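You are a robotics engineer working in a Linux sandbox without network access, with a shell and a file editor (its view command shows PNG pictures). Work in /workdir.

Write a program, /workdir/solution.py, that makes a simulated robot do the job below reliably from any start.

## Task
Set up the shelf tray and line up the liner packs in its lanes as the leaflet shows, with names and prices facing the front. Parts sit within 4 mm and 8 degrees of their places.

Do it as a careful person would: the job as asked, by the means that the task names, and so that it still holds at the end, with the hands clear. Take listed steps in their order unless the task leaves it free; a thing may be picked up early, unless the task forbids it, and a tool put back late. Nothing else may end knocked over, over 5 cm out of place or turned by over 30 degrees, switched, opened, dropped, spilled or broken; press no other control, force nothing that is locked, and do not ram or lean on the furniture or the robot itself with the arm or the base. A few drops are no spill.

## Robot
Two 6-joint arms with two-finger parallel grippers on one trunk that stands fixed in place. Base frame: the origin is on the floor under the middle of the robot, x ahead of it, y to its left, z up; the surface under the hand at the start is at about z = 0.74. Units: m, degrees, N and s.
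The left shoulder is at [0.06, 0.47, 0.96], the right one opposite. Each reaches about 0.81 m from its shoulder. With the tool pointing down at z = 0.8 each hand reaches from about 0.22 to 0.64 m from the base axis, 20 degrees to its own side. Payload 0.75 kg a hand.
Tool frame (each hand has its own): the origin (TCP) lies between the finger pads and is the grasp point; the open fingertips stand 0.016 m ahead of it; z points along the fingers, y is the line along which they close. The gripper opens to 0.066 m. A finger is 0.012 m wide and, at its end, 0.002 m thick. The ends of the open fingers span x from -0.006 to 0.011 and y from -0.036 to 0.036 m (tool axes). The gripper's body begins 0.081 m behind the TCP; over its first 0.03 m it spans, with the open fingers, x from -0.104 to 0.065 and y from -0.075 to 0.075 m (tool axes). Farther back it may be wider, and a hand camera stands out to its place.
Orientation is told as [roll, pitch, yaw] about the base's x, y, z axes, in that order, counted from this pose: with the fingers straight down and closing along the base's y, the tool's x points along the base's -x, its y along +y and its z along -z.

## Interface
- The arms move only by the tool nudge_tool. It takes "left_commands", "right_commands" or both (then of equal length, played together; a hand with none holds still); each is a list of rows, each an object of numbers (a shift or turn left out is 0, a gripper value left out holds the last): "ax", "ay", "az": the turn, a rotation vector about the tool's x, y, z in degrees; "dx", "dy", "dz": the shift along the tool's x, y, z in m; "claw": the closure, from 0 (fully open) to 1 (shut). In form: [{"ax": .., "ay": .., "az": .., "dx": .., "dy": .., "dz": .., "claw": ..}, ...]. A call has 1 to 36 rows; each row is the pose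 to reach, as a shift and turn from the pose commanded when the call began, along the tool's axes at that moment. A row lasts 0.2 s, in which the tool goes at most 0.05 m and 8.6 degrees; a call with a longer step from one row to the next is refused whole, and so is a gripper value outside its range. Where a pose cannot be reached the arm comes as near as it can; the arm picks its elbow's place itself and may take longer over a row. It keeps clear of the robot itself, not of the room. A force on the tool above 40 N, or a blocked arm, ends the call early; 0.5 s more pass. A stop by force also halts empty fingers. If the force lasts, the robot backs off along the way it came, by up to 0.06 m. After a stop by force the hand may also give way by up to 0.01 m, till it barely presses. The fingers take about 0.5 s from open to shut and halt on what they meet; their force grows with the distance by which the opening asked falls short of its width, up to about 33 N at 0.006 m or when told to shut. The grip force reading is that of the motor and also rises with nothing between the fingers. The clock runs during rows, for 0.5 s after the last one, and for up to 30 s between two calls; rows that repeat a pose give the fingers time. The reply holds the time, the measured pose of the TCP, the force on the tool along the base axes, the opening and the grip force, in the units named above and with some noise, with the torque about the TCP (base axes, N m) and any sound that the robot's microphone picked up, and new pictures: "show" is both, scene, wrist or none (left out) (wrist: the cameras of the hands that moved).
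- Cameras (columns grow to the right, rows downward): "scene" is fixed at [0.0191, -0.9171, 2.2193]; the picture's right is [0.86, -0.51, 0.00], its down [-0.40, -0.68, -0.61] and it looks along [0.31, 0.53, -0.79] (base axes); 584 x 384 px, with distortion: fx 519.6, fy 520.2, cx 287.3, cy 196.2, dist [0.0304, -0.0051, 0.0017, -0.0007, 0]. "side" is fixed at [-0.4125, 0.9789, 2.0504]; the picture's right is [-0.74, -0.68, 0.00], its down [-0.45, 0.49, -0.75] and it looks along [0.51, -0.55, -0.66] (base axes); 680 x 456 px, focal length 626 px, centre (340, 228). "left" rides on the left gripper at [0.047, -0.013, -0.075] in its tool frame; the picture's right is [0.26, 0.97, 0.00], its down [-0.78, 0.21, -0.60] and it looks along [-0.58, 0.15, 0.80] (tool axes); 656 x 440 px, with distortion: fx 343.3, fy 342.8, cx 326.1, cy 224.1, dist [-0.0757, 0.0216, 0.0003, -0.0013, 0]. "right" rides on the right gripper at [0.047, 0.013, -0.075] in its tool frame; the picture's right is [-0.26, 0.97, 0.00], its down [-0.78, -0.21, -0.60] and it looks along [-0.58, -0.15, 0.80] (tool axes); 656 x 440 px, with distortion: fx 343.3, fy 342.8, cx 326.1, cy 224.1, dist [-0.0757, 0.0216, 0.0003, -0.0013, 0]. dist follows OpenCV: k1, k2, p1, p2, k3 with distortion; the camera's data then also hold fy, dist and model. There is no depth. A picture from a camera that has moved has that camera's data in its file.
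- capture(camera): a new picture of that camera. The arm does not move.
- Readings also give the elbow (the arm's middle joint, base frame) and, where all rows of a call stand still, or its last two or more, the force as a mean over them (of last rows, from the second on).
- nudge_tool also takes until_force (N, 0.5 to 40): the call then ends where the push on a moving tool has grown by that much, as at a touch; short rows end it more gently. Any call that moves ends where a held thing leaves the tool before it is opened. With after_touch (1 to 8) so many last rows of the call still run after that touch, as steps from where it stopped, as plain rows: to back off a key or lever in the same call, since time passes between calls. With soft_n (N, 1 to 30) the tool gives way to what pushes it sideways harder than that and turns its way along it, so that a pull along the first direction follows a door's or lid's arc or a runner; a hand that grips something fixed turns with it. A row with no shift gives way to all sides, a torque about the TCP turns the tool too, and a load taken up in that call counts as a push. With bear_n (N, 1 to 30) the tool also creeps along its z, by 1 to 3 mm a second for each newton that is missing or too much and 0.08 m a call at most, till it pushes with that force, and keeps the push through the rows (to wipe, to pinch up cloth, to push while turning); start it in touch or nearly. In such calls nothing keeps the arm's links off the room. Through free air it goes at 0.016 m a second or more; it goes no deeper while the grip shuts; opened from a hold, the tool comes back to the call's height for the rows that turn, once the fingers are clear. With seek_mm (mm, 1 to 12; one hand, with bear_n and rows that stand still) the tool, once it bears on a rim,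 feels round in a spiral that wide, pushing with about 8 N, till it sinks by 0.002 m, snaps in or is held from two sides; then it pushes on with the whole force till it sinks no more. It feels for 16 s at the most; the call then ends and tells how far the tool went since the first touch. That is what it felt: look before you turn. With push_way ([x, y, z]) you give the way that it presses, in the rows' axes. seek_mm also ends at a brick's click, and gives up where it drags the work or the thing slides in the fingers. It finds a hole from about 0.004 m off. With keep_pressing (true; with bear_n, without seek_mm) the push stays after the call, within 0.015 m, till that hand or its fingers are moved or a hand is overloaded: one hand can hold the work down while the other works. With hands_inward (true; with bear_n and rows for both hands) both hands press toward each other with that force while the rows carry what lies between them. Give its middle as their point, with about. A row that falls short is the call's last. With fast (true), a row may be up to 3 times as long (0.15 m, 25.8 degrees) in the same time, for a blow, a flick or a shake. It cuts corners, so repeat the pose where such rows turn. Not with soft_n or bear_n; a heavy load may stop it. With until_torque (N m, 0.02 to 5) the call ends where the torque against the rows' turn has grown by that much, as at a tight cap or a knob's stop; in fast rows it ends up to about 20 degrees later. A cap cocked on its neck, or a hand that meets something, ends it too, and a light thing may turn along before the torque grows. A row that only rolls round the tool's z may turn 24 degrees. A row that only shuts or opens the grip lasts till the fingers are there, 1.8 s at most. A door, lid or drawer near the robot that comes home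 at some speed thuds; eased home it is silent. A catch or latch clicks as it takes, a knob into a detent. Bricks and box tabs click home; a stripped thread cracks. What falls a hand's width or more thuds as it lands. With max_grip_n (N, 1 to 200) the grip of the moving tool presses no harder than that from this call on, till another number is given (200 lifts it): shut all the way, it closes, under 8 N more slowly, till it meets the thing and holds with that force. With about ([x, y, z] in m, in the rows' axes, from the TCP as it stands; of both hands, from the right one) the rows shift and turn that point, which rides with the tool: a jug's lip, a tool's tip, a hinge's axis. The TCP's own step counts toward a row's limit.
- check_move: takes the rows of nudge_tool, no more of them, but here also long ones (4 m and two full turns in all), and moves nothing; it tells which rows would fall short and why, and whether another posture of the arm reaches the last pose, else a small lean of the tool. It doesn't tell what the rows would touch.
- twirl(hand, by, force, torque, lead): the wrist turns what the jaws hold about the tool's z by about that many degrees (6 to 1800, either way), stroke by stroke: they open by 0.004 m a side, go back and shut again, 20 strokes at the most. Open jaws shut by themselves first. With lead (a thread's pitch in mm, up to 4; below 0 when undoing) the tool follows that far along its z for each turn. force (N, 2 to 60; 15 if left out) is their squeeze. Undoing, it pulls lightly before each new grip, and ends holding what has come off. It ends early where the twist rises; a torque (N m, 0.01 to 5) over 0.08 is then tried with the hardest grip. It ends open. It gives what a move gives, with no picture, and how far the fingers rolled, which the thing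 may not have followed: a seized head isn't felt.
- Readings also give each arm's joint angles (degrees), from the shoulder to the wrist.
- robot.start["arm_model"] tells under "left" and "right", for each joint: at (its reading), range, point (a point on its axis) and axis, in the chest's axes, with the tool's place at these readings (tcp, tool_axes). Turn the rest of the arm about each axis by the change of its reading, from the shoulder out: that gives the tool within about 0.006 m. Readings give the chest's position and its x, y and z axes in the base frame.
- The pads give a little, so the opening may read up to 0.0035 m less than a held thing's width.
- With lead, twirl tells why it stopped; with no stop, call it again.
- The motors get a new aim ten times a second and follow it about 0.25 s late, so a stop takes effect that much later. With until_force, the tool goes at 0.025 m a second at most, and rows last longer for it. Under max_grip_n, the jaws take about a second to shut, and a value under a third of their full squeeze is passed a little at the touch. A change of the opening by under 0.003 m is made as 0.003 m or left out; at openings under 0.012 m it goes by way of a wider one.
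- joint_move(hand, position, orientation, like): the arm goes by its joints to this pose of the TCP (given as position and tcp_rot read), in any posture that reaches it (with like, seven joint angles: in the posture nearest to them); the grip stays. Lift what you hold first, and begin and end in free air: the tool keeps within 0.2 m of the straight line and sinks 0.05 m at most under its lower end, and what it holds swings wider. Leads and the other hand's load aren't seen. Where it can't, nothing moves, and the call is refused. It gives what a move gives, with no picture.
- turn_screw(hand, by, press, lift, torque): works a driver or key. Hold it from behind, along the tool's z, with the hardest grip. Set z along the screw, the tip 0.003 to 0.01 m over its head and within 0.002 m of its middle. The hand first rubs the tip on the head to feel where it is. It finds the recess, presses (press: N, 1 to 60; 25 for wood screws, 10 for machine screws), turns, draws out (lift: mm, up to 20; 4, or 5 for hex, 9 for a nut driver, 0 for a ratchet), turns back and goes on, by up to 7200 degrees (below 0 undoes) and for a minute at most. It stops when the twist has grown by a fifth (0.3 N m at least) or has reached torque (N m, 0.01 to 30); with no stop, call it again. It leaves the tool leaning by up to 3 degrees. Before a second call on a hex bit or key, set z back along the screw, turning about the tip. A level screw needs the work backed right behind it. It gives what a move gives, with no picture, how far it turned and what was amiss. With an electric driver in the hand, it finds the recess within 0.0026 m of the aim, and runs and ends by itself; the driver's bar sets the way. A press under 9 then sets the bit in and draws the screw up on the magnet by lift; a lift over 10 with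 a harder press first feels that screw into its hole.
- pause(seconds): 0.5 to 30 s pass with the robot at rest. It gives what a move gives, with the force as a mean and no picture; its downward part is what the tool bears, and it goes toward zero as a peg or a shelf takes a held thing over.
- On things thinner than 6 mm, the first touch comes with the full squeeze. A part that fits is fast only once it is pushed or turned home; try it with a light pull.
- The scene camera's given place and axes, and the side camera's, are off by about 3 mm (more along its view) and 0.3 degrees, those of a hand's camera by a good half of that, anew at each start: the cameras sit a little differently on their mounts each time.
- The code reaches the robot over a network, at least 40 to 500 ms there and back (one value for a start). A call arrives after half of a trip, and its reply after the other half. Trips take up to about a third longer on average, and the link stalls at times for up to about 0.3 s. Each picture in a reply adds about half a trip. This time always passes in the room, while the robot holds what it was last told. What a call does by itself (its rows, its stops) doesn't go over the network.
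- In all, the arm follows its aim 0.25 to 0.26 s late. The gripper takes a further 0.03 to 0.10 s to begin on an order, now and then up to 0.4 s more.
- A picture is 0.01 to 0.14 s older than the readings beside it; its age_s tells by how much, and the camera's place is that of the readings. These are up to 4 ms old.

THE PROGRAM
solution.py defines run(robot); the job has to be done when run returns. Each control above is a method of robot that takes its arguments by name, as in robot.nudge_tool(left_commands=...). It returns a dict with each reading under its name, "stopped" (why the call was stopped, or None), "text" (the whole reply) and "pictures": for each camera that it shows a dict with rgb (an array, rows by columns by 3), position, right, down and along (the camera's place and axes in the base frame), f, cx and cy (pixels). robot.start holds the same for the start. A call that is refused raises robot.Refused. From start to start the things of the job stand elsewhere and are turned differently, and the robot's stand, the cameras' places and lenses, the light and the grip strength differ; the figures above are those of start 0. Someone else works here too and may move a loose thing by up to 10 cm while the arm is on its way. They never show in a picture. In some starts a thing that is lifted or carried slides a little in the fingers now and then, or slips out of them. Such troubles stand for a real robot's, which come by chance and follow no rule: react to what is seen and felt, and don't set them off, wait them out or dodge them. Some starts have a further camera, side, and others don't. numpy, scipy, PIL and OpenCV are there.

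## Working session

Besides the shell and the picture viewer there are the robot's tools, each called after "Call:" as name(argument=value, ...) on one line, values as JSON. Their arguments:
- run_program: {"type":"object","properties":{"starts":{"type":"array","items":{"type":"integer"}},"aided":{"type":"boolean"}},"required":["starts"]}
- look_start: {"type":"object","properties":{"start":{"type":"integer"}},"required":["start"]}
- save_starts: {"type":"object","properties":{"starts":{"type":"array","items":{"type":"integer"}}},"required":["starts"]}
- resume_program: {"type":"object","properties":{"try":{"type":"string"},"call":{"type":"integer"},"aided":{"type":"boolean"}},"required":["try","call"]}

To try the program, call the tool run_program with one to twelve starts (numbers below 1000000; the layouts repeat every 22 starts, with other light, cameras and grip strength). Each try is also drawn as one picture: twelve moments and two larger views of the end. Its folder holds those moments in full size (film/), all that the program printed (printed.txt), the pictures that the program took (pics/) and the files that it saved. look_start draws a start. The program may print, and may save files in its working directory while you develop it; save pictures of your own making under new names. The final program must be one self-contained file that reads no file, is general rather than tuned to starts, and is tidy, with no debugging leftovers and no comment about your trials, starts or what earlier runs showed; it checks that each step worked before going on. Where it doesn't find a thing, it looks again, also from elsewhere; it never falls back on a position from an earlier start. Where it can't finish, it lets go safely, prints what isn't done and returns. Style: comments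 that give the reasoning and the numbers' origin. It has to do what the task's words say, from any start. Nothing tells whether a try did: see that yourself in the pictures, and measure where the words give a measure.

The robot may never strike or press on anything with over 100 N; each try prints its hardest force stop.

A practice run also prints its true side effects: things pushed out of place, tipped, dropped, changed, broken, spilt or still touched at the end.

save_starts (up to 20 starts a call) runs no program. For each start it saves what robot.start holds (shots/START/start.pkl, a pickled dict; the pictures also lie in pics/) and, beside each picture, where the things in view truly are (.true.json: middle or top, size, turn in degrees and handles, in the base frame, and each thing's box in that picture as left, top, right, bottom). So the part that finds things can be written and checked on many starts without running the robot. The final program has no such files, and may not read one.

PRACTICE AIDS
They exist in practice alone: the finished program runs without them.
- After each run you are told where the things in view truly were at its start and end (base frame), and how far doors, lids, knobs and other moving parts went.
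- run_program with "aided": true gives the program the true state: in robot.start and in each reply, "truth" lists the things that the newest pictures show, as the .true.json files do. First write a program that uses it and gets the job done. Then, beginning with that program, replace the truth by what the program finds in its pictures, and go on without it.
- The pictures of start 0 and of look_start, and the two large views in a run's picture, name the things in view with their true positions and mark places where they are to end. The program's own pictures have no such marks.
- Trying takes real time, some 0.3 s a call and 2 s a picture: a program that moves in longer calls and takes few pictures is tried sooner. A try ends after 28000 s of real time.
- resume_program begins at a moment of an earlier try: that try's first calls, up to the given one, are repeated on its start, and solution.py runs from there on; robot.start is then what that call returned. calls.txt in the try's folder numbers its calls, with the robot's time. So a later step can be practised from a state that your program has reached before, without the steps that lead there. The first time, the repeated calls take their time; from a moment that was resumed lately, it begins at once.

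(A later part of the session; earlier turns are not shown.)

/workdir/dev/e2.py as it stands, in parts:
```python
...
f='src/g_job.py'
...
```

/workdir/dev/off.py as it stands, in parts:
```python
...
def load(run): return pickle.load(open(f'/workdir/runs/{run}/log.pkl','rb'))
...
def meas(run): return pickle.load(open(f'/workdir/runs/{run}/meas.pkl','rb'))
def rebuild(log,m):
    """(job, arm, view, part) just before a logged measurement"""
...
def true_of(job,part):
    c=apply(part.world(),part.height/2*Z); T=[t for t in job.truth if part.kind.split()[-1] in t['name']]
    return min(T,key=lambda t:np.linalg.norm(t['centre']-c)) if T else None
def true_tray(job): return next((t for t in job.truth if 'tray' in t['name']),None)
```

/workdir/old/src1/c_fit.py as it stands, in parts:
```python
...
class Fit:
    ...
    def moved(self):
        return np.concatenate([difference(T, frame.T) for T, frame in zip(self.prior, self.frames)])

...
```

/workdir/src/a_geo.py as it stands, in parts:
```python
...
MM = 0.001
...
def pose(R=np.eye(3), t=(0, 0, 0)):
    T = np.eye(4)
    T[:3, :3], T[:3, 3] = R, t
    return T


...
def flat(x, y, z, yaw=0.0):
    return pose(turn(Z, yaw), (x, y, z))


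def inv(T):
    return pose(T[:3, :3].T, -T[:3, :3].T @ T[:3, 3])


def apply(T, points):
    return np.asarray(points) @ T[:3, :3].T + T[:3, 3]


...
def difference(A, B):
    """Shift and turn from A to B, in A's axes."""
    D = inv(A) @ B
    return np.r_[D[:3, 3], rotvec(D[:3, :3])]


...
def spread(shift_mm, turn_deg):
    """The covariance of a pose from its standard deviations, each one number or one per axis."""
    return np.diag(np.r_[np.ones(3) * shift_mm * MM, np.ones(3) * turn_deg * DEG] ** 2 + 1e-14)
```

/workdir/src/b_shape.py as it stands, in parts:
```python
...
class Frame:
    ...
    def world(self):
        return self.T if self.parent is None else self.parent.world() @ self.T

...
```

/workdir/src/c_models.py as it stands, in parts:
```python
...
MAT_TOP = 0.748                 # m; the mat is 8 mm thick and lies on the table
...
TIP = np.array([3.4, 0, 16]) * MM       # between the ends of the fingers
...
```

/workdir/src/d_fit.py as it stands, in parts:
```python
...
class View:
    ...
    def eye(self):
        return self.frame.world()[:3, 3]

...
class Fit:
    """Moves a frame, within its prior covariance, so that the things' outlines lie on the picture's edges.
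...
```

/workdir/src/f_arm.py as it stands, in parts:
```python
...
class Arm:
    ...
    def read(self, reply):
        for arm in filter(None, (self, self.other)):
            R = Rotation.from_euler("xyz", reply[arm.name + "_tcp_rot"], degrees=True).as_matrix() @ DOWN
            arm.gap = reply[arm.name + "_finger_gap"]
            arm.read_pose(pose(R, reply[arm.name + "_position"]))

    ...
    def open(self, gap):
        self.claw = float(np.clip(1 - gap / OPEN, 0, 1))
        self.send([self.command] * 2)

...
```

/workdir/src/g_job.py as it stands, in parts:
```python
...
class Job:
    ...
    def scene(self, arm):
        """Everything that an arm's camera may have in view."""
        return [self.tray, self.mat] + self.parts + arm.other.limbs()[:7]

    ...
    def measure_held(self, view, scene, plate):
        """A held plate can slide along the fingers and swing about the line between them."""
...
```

```bash
cd /workdir && cat src/c_models.py; cat src/e_find.py
```

```text
# ---------------------------------------------------------------- the kit (mm, measured in close-up pictures)

MAT_TOP = 0.748                 # m; the mat is 8 mm thick and lies on the table
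FLOOR, RAIL_TOP = 5.5, 17.6     # above the tray's underside
BACK_X, FENCE_X, TICKET_X = 137.9, -122.0, -136.8       # the cross slots, from the tray's middle
LANE = 88.4                     # from divider to divider
PACK_X = (97.0, 37.8, -21.4, -80.6)                     # four packs spread evenly over a lane, as drawn
KINDS = {                       # length, thickness, height, colour
    "back plate": (192, 3, 70, "black"), "divider": (245, 3, 42, "teal"), "fence": (192, 3, 38, "yellow"),
    "plain ticket": (56, 3, 36, "plain"), "rose ticket": (56, 3, 36, "rose"),
    "plain pack": (73, 51, 59, "film"), "rose pack": (73, 51, 59, "film"),
}


def part_shape(kind, standing):
    """A part's solids; on the mat, the blocks of its stand and their shade hide a plate's lowest 10 mm."""
    length, thickness, height, colour = KINDS[kind]
    x, y = np.array([-0.5, 0.5]) * length, np.array([-0.5, 0.5]) * thickness
    solids = [(box(x, y, (0, height)), colour)]
    if colour in ("teal", "yellow"):        # the lower edge is bevelled
        solids = [(np.r_[box(x, y / 5, (0,)), box(x, y, (5, height))], colour)]
    if colour == "black":       # its glossy top edge shows light or dark, so the outline is put halfway across it
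        solids = [(np.r_[box(x, y, (0, height - 5)), box(x, (0,), (height,))], colour)]
    if colour == "plain":       # only its top edge and its printed face are lighter than the mat
        solids = [(box(x, y, (0, height)), "shade"), (box(x * 1.001, y * 1.01, (height, height + 0.1)), "white"),
                  (box(x * 1.001, (y[0] - 0.1, y[0]), (0, height - 0.1)), colour)]
    if standing and colour != "film":
        solids.append((box(x * 1.005, y * 1.2, (0, 10)), "film"))
    return Shape(solids)


SHAPES = {(kind, standing): part_shape(kind, standing) for kind in KINDS for standing in (False, True)}


# The ways in which a pack can rest: upright, on its back, on its front, upside down and on either end.
RESTS = [turn(X, 0), turn(X, -90), turn(X, 90), turn(X, 180), turn(Y, 90), turn(Y, -90)]


class Part(Frame):
    """A plate, ticket or pack. Origin: the middle of its underside; x runs along it; any print faces -y."""

    def __init__(self, kind, T, standing=True):
        super().__init__(T, None, SHAPES[kind, standing])
        self.kind, self.is_pack = kind, kind.endswith("pack")
        self.length, self.thickness, self.height = self.size = np.array(KINDS[kind][:3]) * MM

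    def ends(self):
        """The ends of its underside, in its parent's frame."""
        return apply(self.T, box((-0.5, 0.5), (0,), (0,)) * self.length / MM)

    def middle(self):
        return apply(self.world(), self.height / 2 * Z)

    def rest(self):
        """Which of the RESTS it is nearest to."""
        return int(np.argmax([R[2] @ self.world()[2, :3] for R in RESTS]))

    def resting(self, T, rest):
        """Its pose when it rests in one of these ways with its middle over the level pose T."""
        return T @ pose(RESTS[rest], np.abs(RESTS[rest][2]) @ self.size / 2 * Z) @ shift(z=-self.height / 2)

    def yaw(self):
        return yaw_of(self.world()[:3, :3] @ RESTS[self.rest()].T)

    def level(self, z):
        """Sets it squarely on ground at that height, so that the errors of one fit after another don't add up."""
        self.put(self.resting(flat(*self.middle()[:2], z, self.yaw()), self.rest()), self.parent)

    def span(self, G):
        """Its size between the fingers of a tool at G; if these lean, one tip and the other's pad meet it."""
        square = np.abs(G[:3, 1])
        return self.size[square.argmax()] + self.is_pack * 12 * MM * np.sqrt(max(1 - square.max() ** 2, 0))


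def tray_shape():
    def rail(x, y, bevel, bevel_height):
        inner = [(a + bevel, b - bevel) for a, b in (sorted(x), sorted(y))]
        return np.r_[box(x, y, (FLOOR, RAIL_TOP - bevel_height)), box(*inner, (RAIL_TOP,))], "rail"

    def slot_floor(x, y):
        return box(x, y, (FLOOR, FLOOR + 0.5)), "rail"

    solids = [(box((-145.7, 145.3), (-102, 102), (FLOOR - 0.1, FLOOR)), "white"),
              (box((-145.68, 145.28), (-101.98, 101.98), (0, FLOOR - 0.2)), "shade")]
    for x, y, half in ((BACK_X, 0, 97.5), (FENCE_X, 0, 97.5), (TICKET_X, LANE / 2, 29.3), (TICKET_X, -LANE / 2, 29.3)):
        solids.append(slot_floor((x - 4, x + (10 if y else 4)), (y - half, y + half)))
        for s in (-1, 1):
            solids.append(rail((x + 2 * s, x + 5.85 * s), (y - half, y + half), 1.6, 2.5))
            solids.append(rail((x - 5.9, x + 5.9), (y + half * s, y + (half + 3.85) * s), 1.6, 2.5))
    for y, x in itertools.product((-LANE, 0, LANE), ((-116, -84.7), (100.5, 132))):
        solids.append(slot_floor(x, (y - 2, y + 2)))
        solids += [rail(x, (y + 1.8 * s, y + 4.75 * s), 1.3, 3.2) for s in (-1, 1)]
    return Shape(solids)


def mat_shape():
    """The mat, the table round it and the leaflet that leans behind it; origin in the middle of its top."""
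    return Shape([(box((-169.7, 169.7), (-430, 430), (-0.1, 0)), "mat"),
                  (box((-169.68, 169.68), (-429.98, 429.98), (-8, -0.2)), "rim"),
                  (box((169.7, 182), (-430, 430), (-8, -7)), "shade"),
                  (box((-340, 300), (-900, 600), (-40, -8)), "table"),
                  (np.r_[box((178, 183), (-205, 205), (-8,)), box((258, 263), (-205, 205), (265,))], "leaflet")], 1.0)


PRINTS = {                      # the film, the light wave, the dark wave and lettering
    "plain pack": ((205, 220, 235), (125, 170, 215), (25, 75, 150)),
    "rose pack": ((230, 100, 150), (232, 175, 205), (125, 25, 65)),
}


def pack_face(kind, rest, x, y):
    """The colours of the face that is up in one of the RESTS, at places (mm) from its middle."""
    film, light, dark = np.array(PRINTS[kind], float)
    rgb, label, ink = np.ones(x.shape + (3,)) * film, COLOURS["white"], (0, 0, 0)
    if rest < 2:        # top and front have the same print: the name, a line of text and two waves
        y = y * (1, 51 / 59)[rest]
        rgb[y < -13.3 - 1.8 * np.cos((x + 7.2) * 2 * np.pi / 23.7)] = light
        rgb[y < -18.4 + 1.8 * np.cos((x + 2.5) * 2 * np.pi / 23.7)] = dark
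        patches = [(18.4, 8.8, 2.5, dark, 0.47), (25.1, -0.8, 1.9, dark, 0.4)]
    elif rest == 2:     # the back: a label with a bar code, small print and a heading
        patches = [(21.5, 13.5, 12.5, label, 1), (17, 12.3, 7.8, ink, 0.5), (29, -8.5, 6.5, dark, 0.15), (27.5, -22.5, 2.3, dark, 0.45)]
    elif rest == 3:     # the underside: a label with two lines
        patches = [(26, 0, 13, label, 1), (22, 4.5, 1.8, ink, 0.3), (13.7, -6.3, 1.8, ink, 0.2)]
    else:               # an end: the seam
        patches = [(6, 0, 26, light, 0.6)]
    for half_width, middle, half_height, colour, cover in patches:
        inside = (np.abs(x) < half_width) & (np.abs(y - middle) < half_height)
        rgb[inside] += cover * (colour - rgb[inside])
    return rgb


def pack_print(kind, blur, pitch):
    """Points on a pack's domed top and their colours."""
    x, y = np.meshgrid(np.arange(-36, 36.1, 0.5), np.arange(-28, 28.1, 0.5))
    rgb, n = cv2.GaussianBlur(pack_face(kind, 0, x, y), (0, 0), 2 * blur), round(2 * pitch)
    x, y, rgb = (a[12:97:n, 12:133:n] for a in (x, y, rgb))     # 6 mm clear of the rounded edges
    off_centre = 1.0 if kind == "plain pack" else 1.7
    return np.dstack([x + off_centre, y, 63 - 3.0 * (x / 36) ** 2 - 3.7 * (y / 25) ** 2]) * MM, rgb


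def tint(kind, rgb):
    """How strongly pixels have the hue of a pack's print, whatever the light: blue over red, or red over green."""
    more, less = (2, 0) if kind == "plain pack" else (0, 1)
    return np.log((rgb[..., more] + 10) / (rgb[..., less] + 10))


# ---------------------------------------------------------------- the hand (mm, tool axes)

def finger_shapes(side):
    """The wedge of a finger and its knuckle, from the pad's place (side: +1 or -1 along y)."""
    wedge = np.r_[box((-1.55, 8.4), (0, 1.8), (16,)),
                  np.array([(-20.75, 5.2, -38), (15.4, 5.2, -38), (19.1, 25.4, -38), (-10, 25.4, -38)]) * MM]
    knuckle = [box((6, 25), (4, 28), (-64, -45)), np.r_[wedge[4:], box((-28, 16), (7, 32), (-81,))]]
    return [Shape([(p * (1, side, 1), "robot") for p in solids], spacing)
            for solids, spacing in (([wedge], 2 * MM), (knuckle, 8 * MM))]


FINGERS = {side: finger_shapes(side) for side in (-1, 1)}
TIP = np.array([3.4, 0, 16]) * MM       # between the ends of the fingers
OPEN = 0.066
# The body as the robot's description bounds it, the camera beside it, and the wrist behind both.
BODY = Shape([(box((-104, 65), (-75, 75), (-125, -81)), "robot"), (box((48, 68), (-35, 35), (-81, -76)), "robot"),
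              (box((-50, 60), (-45, 45), (-230, -125)), "robot")], 12 * MM)
LINK = Shape([(box((-20, 320), (-45, 45), (-45, 45)), "robot")], 20 * MM)       # upper arm or forearm


def camera_mount(side):
    """The described place of a hand's camera (side: +1 left, -1 right)."""
    return pose(turn(Z, 165.15 * side) @ turn(Y, 36.62) @ turn(Z, -90), np.array([47.2, -12.45 * side, -75.45]) * MM)


# ---------------------------------------------------------------- finding things without a guess

def ground(centre, half, pitch, z):
    """A level grid of points; columns run along x and rows along y."""
    x, y = np.meshgrid(*(c + np.arange(-h, h, pitch) for c, h in zip(centre, half)))
    return np.dstack([x, y, np.full(x.shape, z)])


def sweep(image, template, grid, yaws, least, faint=0.25):
    """Places in a picture from above where a template matches, best first: (correlation, pose on the mat)."""
    (h, w), found = image.shape[:2], []
    size, image, middle = int(np.hypot(h, w)), image - np.median(image, (0, 1)), (np.array(template.shape[1::-1]) - 1) / 2
    # Some grain is added, so that patterns as faint as that share of the template's don't match.
    grain = np.random.default_rng(0).normal(0, faint * template.std((0, 1)), (size, size) + image.shape[2:])
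    for yaw in yaws:
        M = cv2.getRotationMatrix2D((w / 2, h / 2), float(yaw), 1)
        M[:, 2] += (size - w) / 2, (size - h) / 2
        turned = cv2.warpAffine(image, M, (size, size)) + grain
        match = cv2.matchTemplate(turned.astype(np.float32), template.astype(np.float32), cv2.TM_CCOEFF_NORMED)
        for v, u in zip(*np.nonzero((match > least) & (match == cv2.dilate(match, np.ones((9, 9)))))):
            column, row = cv2.invertAffineTransform(M) @ np.r_[(u, v) + middle, 1]
            x, y, _ = grid[0, 0] + column * (grid[0, 1] - grid[0, 0]) + row * (grid[1, 0] - grid[0, 0])
            found.append((match[v, u], flat(x, y, MAT_TOP, yaw)))
    return sorted(found, key=lambda f: -f[0])


def find_tray(view, tray, scene):
    """Looks for the empty tray and moves it there. It faces the robot, so 30 degrees either way will do."""
    pitch = 4 * MM
    model = ground((0, 0), (0.162, 0.118), pitch / 2, 0)
    colour = tray.shape.cast(5 * Z, model.reshape(-1, 3) - 5 * Z)[1].reshape(model.shape[:2])
    template = LOG_COLOURS[np.where(colour < 0, COLOUR_NAMES.index("mat"), colour), 2]
    template = cv2.resize(cv2.GaussianBlur(template, (0, 0), 1.5), None, fx=0.5, fy=0.5, interpolation=cv2.INTER_AREA)
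    grid = ground((0.55, 0), (0.4, 0.6), pitch, MAT_TOP + FLOOR * MM)
    image = np.log(sample(view.rgb[..., 2], view.project(grid)) + 10)
    for _, tray.T in sweep(image, template, grid, range(-30, 31, 3), 0.45)[:12]:
        if Fit(view, [tray], scene, tray, spread((6, 6, 0.1), (0.01, 0.01, 2))).good:
            return True
    return False


ON_MAT = spread((3, 3, 0.3), (0.1, 0.1, 4))


def find_packs(view, scene):
    """Packs whose top is seen steeply enough that it can't be taken for the front, which has the same print."""
    z = MAT_TOP + 60 * MM
    radius = min(view.eye()[2] - z, 0.25)
    grid = ground(view.eye(), (radius + 0.04,) * 2, 1.5 * MM, z)
    uv, candidates, packs = view.project(grid), [], []
    for kind in PRINTS:
        image = tint(kind, sample(view.rgb, uv)) * view.shows(uv)
        template = tint(kind, pack_print(kind, 1.3, 1.5)[1])
        for match, T in sweep(image, template, grid, np.arange(0, 360, 7.5), 0.6)[:30]:
            candidates.append((match, Part(kind, T @ shift(y=1 * MM))))     # the print's middle is 1 mm ahead
    for _, pack in sorted(candidates, key=lambda c: -c[0]):
        top = apply(pack.T, box((-20, 0, 20), (-15, 0, 15), (60,)))
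        known = np.mean(cast(packs, view.eye(), top - view.eye())[1] >= 0) > 0.6
        rosy = np.median(tint("rose pack", sample(view.rgb, view.project(top)[None]))) > 0.3
        if (not known and rosy == (pack.kind == "rose pack") and np.linalg.norm((pack.T[:3, 3] - view.eye())[:2]) < radius
                and fit_print(view, pack, scene, ON_MAT, least_seen=0.9) > 0.72):
            packs.append(pack)
    return packs


def support(scene, point):
    """The height and the colour of the tray's floor, the mat or the table, whichever is under a point."""
    tray, mat = (np.abs(apply(inv(thing.world()), point)[:2]) for thing in scene[:2])
    if (tray < (0.146, 0.102)).all():
        return MAT_TOP + FLOOR * MM, "white"
    return (MAT_TOP, "mat") if (mat < (0.17, 0.43)).all() else (MAT_TOP - 8 * MM, "table")


def edges(rgb, pitch):
    """What changes within a few mm in a picture from above, capped: shade drops out, and highlights count little."""
    fine, coarse = (cv2.GaussianBlur(np.log(rgb + 10), (0, 0), blur * MM / pitch) for blur in (1.2, 4))
    return np.clip(fine - coarse, -0.15, 0.15)


def match_pack(view, pack, scene, radius, least, anew=True):
    """Moves a pack that may have fallen over to where its upper face and the ground round that match a steep view.

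    It is sought within a radius: anew in all rests and yaws, else as it is. Returns whether a match was that good.
    """
    rests, yaws, pitch = range(5), np.arange(0, 360, 6), 2 * MM       # both ends look alike
    if not anew:
        rests, yaws, pitch = [pack.rest()], pack.yaw() + np.arange(-14, 15, 2), 1 * MM
    others = [thing for thing in scene if isinstance(thing, Part) and thing is not pack]
    found, (x, y) = [], np.meshgrid(np.arange(-41.75, 42, 0.5), np.arange(-35.75, 36, 0.5))
    z, behind = support(scene, pack.middle())
    for rest in rests:
        half = np.abs(RESTS[rest]) @ pack.size / 2
        inside = (np.abs(x) < min(half[0] / MM, 35)) & (np.abs(y) < half[1] / MM - 0.5)     # the ends taper
        template = edges(np.where(inside[..., None], pack_face(pack.kind, rest, x, y), COLOURS[behind]), 0.5 * MM)
        template = cv2.resize(template, None, fx=0.5 * MM / pitch, fy=0.5 * MM / pitch, interpolation=cv2.INTER_AREA)
        grid = ground(pack.middle(), (radius + 0.055,) * 2, pitch, z + 2 * half[2])
        uv, rays = view.project(grid), grid.reshape(-1, 3) - view.eye()
        free = view.shows(uv) & (cast(others, view.eye(), rays)[1] < 0).reshape(uv.shape[:2])
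        for match, T in sweep(edges(sample(view.rgb, uv), pitch) * free[..., None], template, grid, yaws, least, 0.8):
            if all(np.linalg.norm(T[:2, 3] - other.middle()[:2]) > 45 * MM for other in others if other.is_pack):
                found.append((match * template.std() ** 0.5, pack.resting(shift(z=z - MAT_TOP) @ T, rest)))    # a bare end fits part of any face
                break
    if found:
        pack.put(max(found, key=lambda f: f[0])[1], pack.parent)
    return bool(found)


def shows_price(view, ticket):
    """Whether a ticket's -y face is in view and has a price on it: dark between blank margins of the right hue."""
    T = ticket.world()
    price, margins = (sample(view.rgb, view.project(apply(T, box(x, (-1.5,), range(14, 21))))[None]).mean((0, 1))
                      for x in (range(-10, 11), (-23, -22, -21, 21, 22, 23)))
    return (unit(apply(inv(T), view.eye()))[1] < -0.15 and price[1] < 0.75 * margins[1]
            and (tint("rose pack", margins) > 0.3) == (ticket.kind == "rose ticket"))


def likeness(view, scene):
    """For each colour of the plates, a picture that is high where pixels differ from the mat in that direction."""
    logs = np.log(view.rgb + 10)
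    on_mat = view.colours(scene, 8) == COLOUR_NAMES.index("mat")
    red, green, blue = np.moveaxis(logs - np.median(logs[4::8, 4::8][on_mat | (on_mat.sum() < 20)], 0), 2, 0)
    coloured = 1.5 * np.maximum(np.hypot(red - green, blue - green) - 0.12, 0)
    # Wood is yellower than the mat by 0.3 and redder by 0.2, which mustn't count.
    return {"teal": np.maximum(green - red, 0), "yellow": np.maximum(green - blue, 0.3),
            "rose": np.maximum(red - green, 0.2), "black": np.maximum(-green - coloured, 0), "plain": green - coloured}


def face_is(view, plate, like):
    """Whether a plate's face has its colour all over. Seen edge on, a black one mirrors the mat and doesn't pass."""
    uv = view.project(apply(plate.world(), box(np.linspace(-0.45, 0.45, 10) * plate.length / MM, (0,),
                                               np.array([0.5, 0.7, 0.9]) * plate.height / MM)))
    return np.mean((sample(like, uv[None])[0] > 0.35) | ~view.shows(uv)) > 0.8


def find_plates(view, scene, kinds):
    """Upright plates and tickets: a thin strip of ground above which all is in their colour, from foot to top."""
    plates, images = [], likeness(view, scene)
    grid = ground(view.eye(), (0.36, 0.36), 2 * MM, MAT_TOP)
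    for kind in sorted(kinds, key=lambda kind: KINDS[kind][3] in ("black", "plain")):       # hues are surer than greys
        length, _, height, colour = KINDS[kind]
        image = cv2.dilate(images[colour].astype(np.float32), np.ones((3, 3)))
        heights = (height,) if colour == "plain" else (12, 0.7 * height, height)
        pixels = [view.project(grid + z * MM * Z) for z in heights]
        seen = np.all([view.shows(uv) for uv in pixels], 0)
        foot = np.min([sample(image, uv) for uv in pixels], 0)
        strips = cv2.morphologyEx(foot, cv2.MORPH_TOPHAT, np.ones((11, 11))) * seen
        for level in (0.45, 0.3, 0.15):
            count, pieces = cv2.connectedComponents((strips > level).astype(np.uint8))
            for k in np.nonzero(np.bincount(pieces.ravel(), minlength=count)[1:] > 0.4 * length)[0] + 1:
                plate = fit_strip(view, kind, grid[pieces == k][:, :2], scene + plates)
                if plate and (shows_price(view, plate) if kind.endswith("ticket") else face_is(view, plate, images[colour])):
                    plates.append(plate)
    return plates


def fit_strip(view, kind, points, scene):
    """The plate that stands on a strip of ground, if its outline is there in the picture. Its -y faces the camera."""
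    length = KINDS[kind][0]
    along = np.linalg.eigh(np.cov(points.T))[1][:, 1]
    offsets = (points - points.mean(0)) @ np.array([along, along[::-1] * (-1, 1)]).T
    seen, width = np.ptp(offsets, axis=0) / MM
    middle = points.mean(0) + along * (offsets[:, 0].min() + offsets[:, 0].max()) / 2
    along *= np.sign(along[::-1] * (-1, 1) @ (middle - view.eye()[:2]))
    plate = Part(kind, flat(*middle, MAT_TOP, np.arctan2(*along[::-1]) / DEG))
    known = scene[:1] + [thing for thing in scene if isinstance(thing, Part)]       # the tray comes first
    if not (0.65 * length < seen < length + 25 and width < 22) or clearance([plate], known) < 2 * MM:
        return None
    prior = spread((3 + abs(length - seen) / 2, 2 + width / 4, 0.2), (1, 0.1, 400 / seen))
    fit = Fit(view, [plate], scene + [plate], plate, prior, least=0.75)
    return plate if fit.good and fit.covariance[0, 0] < (2 * MM) ** 2 and clearance([plate], known) > 2 * MM else None
```

```bash
cd /workdir && cat dev/t87.py; python3 dev/t87.py 037_start22 240 340; cat dev/t71.py; python3 dev/t71.py 03
```

```text
exec(open('/workdir/dev/off.py').read())
run=sys.argv[1];a,b=map(int,sys.argv[2:4])
log=load(run);M=meas(run)
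for m in M:
    if not a<=m['call']<=b or m['part'] is None: continue
    job,arm,view,part=rebuild(log,m)
    before=part.world(); ends=box((-0.5,0.5),(0,),(0,))*part.length/MM
    f=lambda T,tray: ' '.join(str(e) for e in apply(inv(tray)@T,ends)/MM)+' lean %.1f'%(np.arcsin((inv(tray)@T)[2,1])/DEG)
    t=true_of(job,part); tr=true_tray(job)
    print(m['call'],m['ok'],'before',f(before,job.tray.T),'| after',f(m['T'],m['tray']),'| true',(np.array(t['centre'])-tr['centre'])/MM+(0,0,9) if tr else '',t['yaw'],t['tilt'])
251 True before [-115.     2.2   43.4] [130.    1.3  43.7] lean 0.4 | after [-118.     5.2   39.8] [126.7   6.   27.7] lean 0.5 | true [ 6.  3. 50.] -89.0 3
258 True before [-114.7    2.9   10.2] [130.3   4.3  12.7] lean 0.8 | after [-114.8    2.3   10.2] [130.2   3.7  11.6] lean -0.0 | true [ 9.  0. 27.] -90.0 0
265 True before [-114.7    2.7   10.2] [130.3   4.   11.8] lean 0.5 | after [-114.8    2.5   10.1] [130.2   3.6  11.5] lean 0.1 | true [ 9.  0. 27.] -90.0 1
272 True before [-114.5    2.6    9.7] [130.5   3.3  11.6] lean 0.9 | after [-114.8    2.5   10.2] [130.2   3.3  10.8] lean 1.0 | true [ 9.  0. 27.] -90.0 1
276 True before [-114.3    0.5   39.8] [130.7   0.6  39.8] lean 0.1 | after [-116.     1.1   41.9] [128.7   2.5  29.9] lean 1.0 | true [ 8. -1. 52.] -89.0 3
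282 True before [-115.1    3.3   10.4] [129.9   4.4  11.9] lean 1.1 | after [-114.7    2.7   10.2] [130.2   3.3  13.6] lean 0.3 | true [ 9.  0. 28.] -90.0 1
290 True before [-112.3   -2.4   12.3] [132.7  -0.7  15.1] lean -0.2 | after [-110.1   -4.    10.6] [134.7  -2.3  20.7] lean -2.3 | true [12. -4. 34.] -89.0 4
295 True before [-114.8    1.5    9.7] [130.2   2.4  11.5] lean 0.4 | after [-115.4    2.3    9.7] [129.6   3.4  11.1] lean 1.4 | true [ 8.  0. 27.] -90.0 2
301 True before [  34.1 -162.1   35.1] [ 279.1 -162.2   34.9] lean 0.4 | after [  30.6 -160.7   37.9] [ 274.9 -158.7   18.8] lean 2.8 | true  -90.0 6
305 True before [  35.7 -159.1    2.4] [ 280.7 -157.6    5.4] lean 0.9 | after [  35.7 -159.6    2.4] [ 280.7 -158.2    6.1] lean 0.4 | true  -90.0 1
309 True before [  35.3 -159.2    2.2] [ 280.2 -157.3    5.8] lean 1.0 | after [  35.3 -159.8    2. ] [ 280.3 -157.9    6.6] lean 0.3 | true  -90.0 0
313 True before [  36.3 -160.1    2.3] [ 281.2 -158.2    6.4] lean 0.9 | after [  35.9 -159.9    2. ] [ 280.9 -158.1    6.4] lean 1.1 | true  -90.0 1
317 True before [  33.8 -162.4   36.3] [ 278.8 -162.4   37.2] lean 0.3 | after [  33.9 -162.    36.7] [ 278.9 -161.2   35.9] lean 1.0 | true  -90.0 2
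320 True before [  35.9 -159.7    2.3] [ 280.9 -158.7    6.3] lean 1.0 | after [  36.  -159.9    2.3] [ 280.9 -158.6    5.8] lean 0.8 | true  -90.0 1
328 True before [  35.5 -160.3    2.2] [ 280.5 -158.9    5.7] lean 0.9 | after [  35.5 -160.3    2.3] [ 280.4 -158.7    5.8] lean 1.1 | true  -90.0 1
336 True before [  35.4 -159.7    2.4] [ 280.4 -158.8    5.9] lean 0.8 | after [  35.1 -159.7    2.4] [ 280.1 -158.9    5.8] lean 0.9 | true  -90.0 1
import re,sys,glob
for f in sum([sorted(glob.glob(f'/workdir/runs/{a}*/say.txt')) for a in sys.argv[1:]],[]):
    out=[];put=None
    for l in open(f):
        if m:=re.match(r'\[(\d+)\] grasp (\w) (\w+ ?\w*)\[',l): kind=m[3];arm=m[2]
        if m:=re.match(r'\[(\d+)\]  put at \[\s*(\S+)\s+(\S+).*tip \[\s*(\S+).*tilt (\S+)',l): put=m
        if put and (m:=re.match(r'\[(\d+)\] +(released|FREE)',l)):
            if 'pack' not in kind: out.append(f"{arm}{kind[0]}({float(put[2]):.0f},{float(put[3]):.0f}|{float(put[4]):.0f},{put[5]}):{int(m[1])-int(put[1])}{'!' if m[2]=='FREE' else ''}")
            put=None
    print(f.split('/')[3],' '.join(out))
030_start10 Rb(-122,0|-28,0):18 Lb(138,-0|29,-36):34 Rd(8,-88|1,18):21 Ld(8,88|-36,24):21 Rd(8,0|-37,36):40 Rd(8,-88|-36,-0):13 Rf(-122,-0|-29,18):15 Rp(-137,-44|-0,-12):21 Lp(-137,44|1,12):14 Rr(-137,-44|1,-12):13
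030_start12 Rb(-122,0|-28,-0):23 Lb(138,0|58,-36):12 Rd(8,0|-38,30):54 Ld(8,88|-1,6):16 Rd(8,0|-37,30):13 Rd(8,-88|-36,-0):13 Rf(-122,-0|-58,6):12 Rp(-137,-44|-0,-12):20 Lp(-137,44|0,12):16 Rr(-137,-44|-1,-12):14
030_start13 Rb(-122,-0|-29,-0):20 Lb(138,0|30,-36):15 Rd(8,-88|-1,18):22 Ld(8,88|-37,30):13 Rd(8,-0|-73,24):15 Rd(8,-88|1,24):15 Rf(-122,0|-29,18):14 Rp(-137,-44|-1,-12):21 Lp(-137,44|-1,12):16 Rr(-137,-44|-0,-12):12
030_start14 Rb(-122,-0|-29,-0):20 Lb(138,-0|58,-36):15 Rd(8,-88|-38,-0):19 Ld(8,88|-36,36):16 Rd(8,0|-37,30):40 Rd(8,-88|0,18):15 Rf(-122,0|-1,24):15 Rp(-137,-44|0,-12):21 Lp(-137,44|-0,12):18 Rr(-137,-44|1,-12):21
030_start15 Rb(-122,0|-28,0):22 Lb(138,-0|57,-36):16 Rd(8,-88|-36,0):19 Ld(8,88|-37,24):16 Rd(8,-0|-36,30):13 Rd(8,-88|-37,6):15 Rf(-122,-0|-58,6):15 Rp(-137,-44|1,-12):17 Lp(-137,44|-0,12):13 Rr(-137,-44|1,-12):34
030_start16 Rb(-122,-0|-29,-0):21 Lb(138,0|57,-36):16 Rd(8,-0|-36,30):22 Ld(8,88|1,6):17 Rd(8,0|-37,30):40! Rd(162,-210|-36,33):23 Rd(8,0|-74,24):23 Rd(8,-88|-38,-0):15 Rf(-122,0|-28,18):16 Rp(-137,-44|-1,-12):20 Lp(-137,44|-0,12):20 Rr(-137,-44|0,-12):15
031_start17 Rb(-122,0|-29,-0):21 Lb(138,0|76,-18):16 Rd(8,-88|-37,-0):22 Ld(8,88|-36,24):16 Rd(8,0|-37,36):14 Rd(8,-88|0,18):13 Rf(-122,0|-29,18):15 Rp(-137,-44|-0,-12):21 Lp(-137,44|-0,6):20 Rr(-137,-44|0,-12):18
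031_start18 Rb(-122,0|-1,-0):19 Rb(138,-0|-58,42):15 Rd(8,-0|-36,12):17 Ld(8,88|-37,12):16 Rd(8,-0|0,18):12 Rd(8,-88|-37,0):15 Rf(-122,-0|-0,-6):12 Rp(-137,44|0,-24):15 Rr(-137,-44|-0,0):14
031_start19 Rb(138,0|-76,42):23 Rd(8,0|-36,12):21 Ld(8,88|-37,18):16 Rd(8,-0|-38,12):14 Rd(8,-88|-38,-0):12 Rf(-122,0|-28,6):14 Rp(-137,44|1,-24):12 Rr(-137,-44|-1,-6):14
031_start21 Rb(-122,0|-28,0):22 Lb(138,0|57,-36):16 Rd(8,0|-37,30):18 Ld(8,88|1,12):12 Rd(8,0|-36,30):13 Rd(8,-88|-38,-0):12 Rf(-122,0|-28,18):12 Rp(-137,-44|-0,-12):17 Lp(-137,44|-1,12):19 Rr(-137,-44|-0,-12):14
031_start23 Rb(-122,0|-1,-0):22 Rb(138,-0|-57,42):11 Rd(8,-0|-37,12):21 Ld(8,88|-37,12):16 Rd(8,0|0,18):13 Rd(8,-88|-37,0):11 Rf(-122,-0|-0,-6):15 Rp(-137,44|0,-24):15 Rr(-137,-44|0,0):19
031_start24 Rb(-122,0|-28,0):21 Rb(138,-0|-76,42):32 Rd(8,0|-37,12):21 Ld(8,88|-36,18):13 Rd(8,0|-38,12):24 Rd(8,-88|-36,0):14 Rf(-122,-0|-29,6):12 Rp(-137,44|-1,-24):17 Rr(-137,-44|1,-6):15
032_start25 Rb(-122,-0|0,0):23 Rb(138,-0|-76,42):13 Rd(8,0|-38,12):18 Ld(8,88|-36,18):14 Rd(8,0|-36,12):15 Rd(8,-88|-37,-0):15 Rf(-122,0|-31,-0):15 Rp(-137,44|0,-18):44 Rr(-137,-44|0,-0):19
032_start26 Rb(-122,0|-30,-0):20 Lb(138,-0|77,-36):16 Rd(8,-88|-36,0):20 Ld(8,88|-36,30):24 Rd(8,0|-36,30):14 Rd(8,-88|-37,18):36 Rf(-122,0|-56,6):22 Rp(-137,-44|1,-12):21 Lp(-137,44|-1,12):15 Rr(-137,-44|1,-12):12
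032_start27 Rb(-122,0|-29,-0):23 Lb(138,-0|28,-36):17 Rd(8,-88|-36,0):22 Ld(8,88|-37,30):16 Rd(8,0|-37,30):15 Rd(8,-88|-0,18):12 Rf(-122,0|-58,6):11 Rp(-137,-44|-0,-12):17 Lp(-137,44|1,12):15 Rr(-137,-44|-0,-12):14
032_start28 Rb(-122,-0|-30,-0):22 Lb(138,0|57,-36):16 Rd(8,-88|-37,-0):22 Ld(8,88|-36,30):14 Rd(8,0|-36,36):15 Rd(8,-88|-0,18):13 Rf(-122,0|-28,18):12 Rp(-137,-44|-1,-12):21 Lp(-137,44|-0,12):16 Rr(-137,-44|-0,-12):16
032_start29 Rb(-122,-0|-29,-0):22 Lb(138,-0|78,-30):13 Rd(8,-0|-37,30):22 Ld(8,88|0,6):13 Rd(8,0|-37,30):12 Rd(8,-88|-37,-0):12 Rf(-122,-0|-59,6):11 Rp(-137,-44|-0,-12):17 Lp(-137,44|-0,12):16 Rr(-137,-44|0,-12):14
032_start30 Rb(-122,0|-28,0):20 Lb(138,0|28,-36):16 Rd(8,-88|-37,-0):22 Ld(8,88|-37,24):15 Rd(8,0|-36,30):12 Rd(8,-88|1,18):11 Rf(-122,0|-58,6):15 Rp(-137,-44|0,-12):19 Lp(-137,44|-0,12):14 Rr(-137,-44|0,-12):16
032_start31 Rb(-122,0|-30,-0):22 Lb(138,0|58,-36):13 Rd(8,-88|-36,0):19 Ld(8,88|-36,30):13 Rd(8,-0|-36,36):16 Rd(8,-88|0,18):15 Rf(-122,0|-57,6):15 Rp(-137,-44|0,-12):21 Lp(-137,44|1,12):15 Rr(-137,-44|0,-12):16
032_start32 Rb(-122,-0|-28,0):22 Lb(138,-0|28,-36):16 Rd(8,-88|-0,18):18 Ld(8,88|-37,24):13 Rd(8,0|-36,36):16 Rd(8,-88|-37,-0):15 Rf(-122,0|-28,18):14 Rp(-137,-44|-1,-12):21 Lp(-137,44|1,12):17 Rr(-137,-44|-0,-12):12
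032_start33 Rb(138,0|-77,24):15 Rd(8,88|-36,30):13 Rd(8,0|-37,-0):15 Rd(8,-88|-37,0):15
032_start34 Rb(-122,-0|-29,-0):22 Lb(138,0|57,-36):12 Rd(8,0|-37,30):20 Ld(8,88|1,6):12 Rd(8,0|-36,30):15 Rd(8,-88|-37,-0):13 Rf(-122,-0|-56,6):12 Rp(-137,-44|-0,-12):18 Lp(-137,44|0,12):13 Rr(-137,-44|1,-12):16
032_start35 Rb(-122,0|-29,6):22 Lb(138,-0|28,-36):16 Rd(8,-88|1,18):31 Ld(8,88|-36,36):30 Rd(8,-0|-37,36):16 Rd(8,-88|1,24):11 Rf(-122,-0|-30,18):14 Rp(-137,-44|-0,-12):19 Lp(-137,44|0,12):16 Rr(-137,-44|0,-12):15
032_start36 Rb(-122,0|-30,-0):20 Lb(138,0|77,-30):16 Rd(8,-88|-38,-0):22 Ld(8,88|-37,30):44 Rd(8,0|-36,36):16 Rd(8,-88|-1,18):12 Rf(-122,0|1,24):16 Rp(-137,-44|-0,-12):17 Lp(-137,44|-1,12):13 Rr(-137,-44|-0,-12):14
034_start36 
035_start36 
036_start33 Rf(-122,-0|-0,-0):13 Rp(-137,44|0,-12):15 Rr(-137,-44|-0,-0):19
037_start20 Rb(-122,-0|-29,0):19 Lb(138,0|75,-36):15 Rd(8,0|-37,30):19 Ld(8,88|-1,6):17 Rd(8,0|-36,30):13 Rd(8,-88|-36,0):13 Rf(-122,0|-57,6):13 Rp(-137,-44|0,-12):19 Lp(-137,44|0,12):15 Rr(-137,-44|0,-12):16
037_start22 Rb(-122,0|-29,-0):18 Lb(138,-0|56,-36):40 Rd(8,-88|1,18):20 Ld(8,88|-37,30):16 Rd(8,0|-74,24):50! Rd(8,0|-74,24):15 Rd(8,-88|0,18):15 Rf(-122,0|-57,12):14 Rp(-137,-44|-0,-12):18 Lp(-137,44|0,12):15 Rr(-137,-44|-0,-12):14
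037_start37 Rb(-122,0|-29,-0):19 Lb(138,0|28,-36):16 Rd(8,-88|-37,-0):20 Ld(8,88|-36,24):16 Rd(8,0|-37,30):13 Rd(8,-88|-36,6):12 Rf(-122,0|-57,6):14 Rp(-137,-44|-1,-12):21 Lp(-137,44|-1,12):13 Rr(-137,-44|-1,-12):16
037_start38 Rb(-122,0|-29,-0):22 Lb(138,0|57,-36):12 Rd(8,0|-37,30):20 Ld(8,88|-1,6):17 Rd(8,-0|-36,30):16 Rd(8,-88|-36,0):11 Rf(-122,0|-58,6):15 Rp(-137,44|-1,-30):15 Rr(-137,-44|0,-12):12
037_start39 Rb(-122,0|-30,-0):19 Lb(138,-0|57,-24):16 Rd(8,-88|-36,-0):22 Ld(8,88|-37,30):12 Rd(8,-0|-36,36):14 Rd(8,-88|0,18):11 Rf(-122,0|-58,6):15 Rp(-137,-44|-1,-12):17 Lp(-137,44|-0,6):12 Rr(-137,-44|1,-12):13
037_start40 Rb(-122,-0|-0,-0):18 Rb(138,0|-56,42):14 Rd(8,-0|-0,18):18 Ld(8,88|-38,12):16 Rd(8,-0|0,18):16 Rd(8,-88|-38,-0):16 Rf(-122,0|-30,6):15 Rp(-137,44|-0,-24):15 Rr(-137,-44|0,-0):12
037_start41 Rb(138,-0|-76,42):41 Rd(8,0|-38,12):21 Ld(8,88|-37,12):14 Rd(8,-0|-37,12):14 Rd(8,-88|-36,0):15 Rf(-122,0|-29,0):13 Rp(-137,44|0,-24):16 Rr(-137,-44|-0,-6):15
037_start42 Rb(-122,0|-28,0):22 Lb(138,0|58,-36):14 Rd(8,0|-37,30):22 Ld(8,88|-0,12):15 Rd(8,0|-36,30):16 Rd(8,-88|-37,-0):15 Rf(-122,-0|-58,6):15 Rp(-137,-44|0,-12):21 Lp(-137,44|0,12):12 Rr(-137,-44|-0,-12):13
037_start43 Rb(-122,0|-28,0):30 Lb(138,-0|57,-36):15 Rd(8,0|-36,30):22 Ld(8,88|0,6):16 Rd(8,0|-36,30):12 Rd(8,-88|-37,-0):14 Rf(-122,-0|-77,6):12 Rp(-137,-44|-0,-12):19 Lp(-137,44|-1,12):15 Rr(-137,-44|-1,-12):13
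037_start44 Rb(-122,-0|-29,-0):21 Lb(138,0|58,-36):16 Rd(8,0|-36,30):20 Ld(8,88|-0,6):22 Rd(8,0|-37,30):41! Rd(156,-212|-35,20):19 Rd(8,0|-36,30):12 Rd(8,-88|0,18):13 Rf(-122,0|-77,6):14 Rp(-137,-44|-1,-12):18 Lp(-137,44|0,12):17 Rr(-137,-44|0,-12):16
037_start55 Rb(138,0|-76,24):14 Rd(8,88|-36,30):12 Rd(8,0|-37,-0):13 Rd(8,-88|-37,-0):15 Rf(-122,-0|-0,-0):12 Rp(-137,44|-0,-12):13 Rr(-137,-44|0,0):18
037_start77 Rb(138,0|-78,24):15 Rd(8,88|-37,30):15 Rd(8,0|-36,0):15 Rd(8,-88|-37,-0):14 Rf(-122,0|-0,0):15 Rp(-137,44|-1,-12):13 Rr(-137,-44|-0,-0):12
```

```bash
cd /workdir && cat > dev/t91.py <<'E'
exec(open('/workdir/dev/off.py').read())
import sys,glob
def prior_of(plate,slide,swing,across=1.2):
    x, y, z = apply(inv(pose(plate.T[:3, :3], TIP - 4 * MM * Z)), plate.T[:3, 3])
    lever = np.eye(6)
    lever[:3, 3:] = [[0, z, -y], [-z, 0, x], [y, -x, 0]]
    return lever @ spread((slide, across, slide), (1.2, swing, 0.5)) @ lever.T
def new(view,scene,plate):
    start=plate.T
    fit=Fit(view,[plate],scene,plate,prior_of(plate,2,2))
    if fit.good and np.linalg.norm(fit.moved[:3])<2*MM: return True
    first=plate.T; plate.T=start
    wide=Fit(view,[plate],scene,plate,prior_of(plate,6,10))
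    if not wide.good:
        plate.T=first
        if not fit.good: return False
    for k in range(3):
        fit=Fit(view,[plate],scene,plate,prior_of(plate,4,2,0.5))
        if not fit.good or np.linalg.norm(fit.moved[:3])<2*MM: break
    return True
out=[]
for d in sum([sorted(glob.glob(f'/workdir/runs/{a}*/meas.pkl')) for a in sys.argv[2:]],[]):
    run=d.split('/')[3]; log=load(run); M=meas(run)
    for m in M:
        if m['part'] is None: continue
        kind,T,tag,_=m['before']['parts'][m['part']]
        if 'pack' in kind or tag not in (0,1): continue
        job,arm,view,part=rebuild(log,m)
        t=true_of(job,part); tr=true_tray(job)
        if not t or not tr: continue
        TT=flat(*tr['centre'][:2],MAT_TOP,tr['yaw']+90)
        true=apply(inv(TT),np.array(t['centre']))
        def err():
            W=inv(job.tray.T)@part.world(); e=apply(W,part.height/2*Z)-true
            return np.r_[e@W[:3,0],e@W[:3,1],e[2]]/MM
        start=part.T; e0=err(); scene=job.scene(arm)
        ok1=job.measure_held(view,scene,part); e1=err(); moved=np.linalg.norm(difference(start,part.T)[:3])
        if ok1 and moved<1.5*MM: ok2,e2=ok1,e1
        else:
            part.T=start; ok2=new(view,scene,part); e2=err()
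        out.append((run,m['call'],kind,ok1,ok2,e0,e1,e2))
        if np.abs(e1-e2).max()>1 or ok1!=ok2: print(run,m['call'],kind,'prior',e0,'old',ok1,e1,'new',ok2,e2,flush=True)
pickle.dump(out,open(sys.argv[1],'wb'))
E
(timeout 570 python3 dev/t91.py /tmp/h1.pkl 037 > /tmp/h1.txt 2>&1 &) ; timeout 570 python3 dev/t91.py /tmp/h2.pkl 032 > /tmp/h2.txt 2>&1; sleep 5; cat /tmp/h1.txt /tmp/h2.txt
```

```text
037_start20 688 plain ticket prior [0.6 1.1 5.8] old True [ 0.  -0.6  3.3] new True [1.4 0.4 0.1]
037_start22 251 divider prior [ 1.5 -1.3 14.6] old True [-0.8  2.5  4.7] new True [ 0.5 -0.3 -0. ]
037_start37 107 back plate prior [ 0.7  0.4 -0.1] old True [ 0.6 -0.9 -3.1] new True [-0.  -0.1 -8.4]
037_start39 116 back plate prior [1.8 1.6 0.6] old True [ 0.   0.8 -1.1] new True [ 0.5  1.2 -5.7]
037_start40 161 divider prior [ 0.2 -0.6  3.1] old True [-0.2  0.3  1.1] new True [ 0.1 -0.5  0.1]
037_start40 250 divider prior [-0.  -2.4 -0.8] old True [ 0.5 -1.   1.2] new True [ 0.6 -2.1  2.5]
037_start43 102 back plate prior [ 0.4 -0.9 -0.5] old True [ 1.  -1.6 -3.4] new True [  1.2  -1.6 -18.7]
037_start43 108 back plate prior [ 1.3 -1.5 -3.7] old True [ 0.5 -0.8  0.8] new True [ 1.2 -1.3  1.8]
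037_start44 765 fence prior [2.3 0.6 4.9] old True [ 1.3 -1.  -0.2] new True [ 0.2  0.3 -1.5]
032_start26 100 back plate prior [0.9 0.  1.1] old True [ 0.9 -0.9 -1.9] new True [ 0.4 -0.4 -6.3]
032_start34 111 back plate prior [ 1.   2.1 -0.3] old True [-1.   2.   0.9] new True [ 0.6  1.9 -8.5]
```

```bash
cd /workdir && python3 - <<'E'
s=open('dev/t91.py').read()
a=s.index('def new('); b=s.index('out=[]')
s=s[:a]+'''def new(view,scene,plate):
    for k in range(5):
        fits=(Fit(view,[plate],scene,plate,prior_of(plate,slide,swing,0.3 if k else 1.2)) for slide,swing in ((2+2*(k>1),2),(6,10)))
        fit=next((f for f in fits if f.good),None)
        if fit is None or np.linalg.norm(fit.moved[:3])<2*MM: break
    return k>0 or fit is not None
'''+s[b:]
open('dev/t91.py','w').write(s)
E
(timeout 570 python3 dev/t91.py /tmp/h1.pkl 037 030 > /tmp/h1.txt 2>&1 &) ; timeout 570 python3 dev/t91.py /tmp/h2.pkl 032 031 > /tmp/h2.txt 2>&1; sleep 15; cat /tmp/h1.txt /tmp/h2.txt; python3 - <<'E'
import pickle,numpy as np
np.set_printoptions(precision=1,suppress=True,linewidth=200)
o=pickle.load(open('/tmp/h1.pkl','rb'))+pickle.load(open('/tmp/h2.pkl','rb'))
for k in sorted({x[2] for x in o}):
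    L=[x for x in o if x[2]==k]
    print(k,len(L),'ok',sum(x[3] for x in L),'rms prior',np.sqrt(np.mean([x[5]**2 for x in L],0)),'old',np.sqrt(np.mean([x[6]**2 for x in L],0)),'new',np.sqrt(np.mean([x[7]**2 for x in L],0)),'mean',np.mean([x[7] for x in L],0))
for x in o:
    if abs(x[7][1])>2 or abs(x[7][2])>3.5: print(x)
E
```

```text
back plate 63 ok 63 rms prior [1.1 1.1 2.1] old [0.7 1.  2.6] new [0.7 1.  2.6] mean [ 0.   0.5 -0.8]
divider 338 ok 338 rms prior [1.  0.9 2.1] old [0.9 0.8 1. ] new [0.9 0.8 1. ] mean [ 0.3 -0.1 -0.1]
fence 71 ok 67 rms prior [1.1 0.8 1.2] old [1.1 0.6 0.7] new [1.1 0.6 0.7] mean [ 0.4  0.2 -0. ]
plain ticket 126 ok 68 rms prior [1.  0.7 1.3] old [1.  0.6 1.2] new [1.  0.6 1.2] mean [ 0.1 -0.1  0.4]
rose ticket 81 ok 42 rms prior [1.  0.7 0.9] old [1.  0.6 0.9] new [1.  0.6 0.9] mean [ 0.3 -0.2  0.3]
('037_start20', 97, 'back plate', True, True, array([ 1. ,  2. , -0.2]), array([ 1.1,  1.6, -7.8]), array([ 1. ,  1.7, -7.8]))
('037_start20', 101, 'back plate', True, True, array([ 1.7,  0.7, -6.9]), array([ 0.3,  0.4, -6.5]), array([ 0.3,  0.4, -6.5]))
('037_start22', 251, 'divider', True, True, array([ 1.5, -1.3, 14.6]), array([-0.8,  2.5,  4.7]), array([-0.8,  2.5,  4.7]))
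('037_start22', 258, 'divider', True, True, array([-1.3,  3.4,  5.5]), array([-1.4,  3. ,  4.9]), array([-1.4,  3. ,  4.9]))
('037_start22', 265, 'divider', True, True, array([-1.3,  3.2,  5. ]), array([-1.4,  3. ,  4.8]), array([-1.4,  3. ,  4.8]))
('037_start22', 272, 'divider', True, True, array([-1.1,  2.7,  4.7]), array([-1.4,  2.6,  4.5]), array([-1.4,  2.6,  4.5]))
('037_start22', 276, 'divider', True, True, array([0.2, 1.5, 8.8]), array([-0.8,  2.5,  4.9]), array([-0.6,  2.6,  4.9]))
('037_start22', 282, 'divider', True, True, array([-1.7,  3.6,  4.2]), array([-1.5,  2.9,  4.9]), array([-1.5,  2.9,  4.9]))
('037_start22', 295, 'divider', True, True, array([-0.4,  1.8,  4.6]), array([-1. ,  2.4,  4.4]), array([-1. ,  2.4,  4.4]))
('037_start44', 115, 'back plate', True, True, array([0.1, 0.2, 1.1]), array([ 0.2,  0. , -7.4]), array([ 0.2,  0.1, -7.4]))
('037_start44', 120, 'back plate', True, True, array([ 0.2, -0.5, -6.7]), array([-1.2, -0.4, -6. ]), array([-1.2, -0.4, -6. ]))
('030_start15', 712, 'plain ticket', False, False, array([-1.3, -1.6,  3.9]), array([-1.3, -1.6,  3.9]), array([-1.3, -1.6,  3.9]))
('030_start16', 129, 'back plate', True, True, array([-0.5,  1.1, -4. ]), array([-0.8,  1. , -3.5]), array([-0.8,  1. , -3.5]))
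('032_start28', 101, 'back plate', True, True, array([ 1. ,  2.4, -1.1]), array([-0.4,  2.2, -0.5]), array([-0.4,  2.2, -0.5]))
('032_start30', 656, 'plain ticket', True, True, array([-2.4, -1.6,  0.5]), array([-2.7, -1.1,  3.6]), array([-2.7, -1.1,  3.6]))
('032_start34', 111, 'back plate', True, True, array([ 1. ,  2.1, -0.3]), array([-1. ,  2. ,  0.9]), array([-1. ,  2.1,  0.8]))
('031_start21', 101, 'back plate', True, True, array([ 1.1,  2.4, -0.2]), array([ 0.2,  1.8, -8.5]), array([ 0.2,  2. , -8.5]))
('031_start21', 108, 'back plate', True, True, array([ 0.7,  0.5, -8.1]), array([-0. ,  0.4, -7.3]), array([-0. ,  0.4, -7.3]))
```

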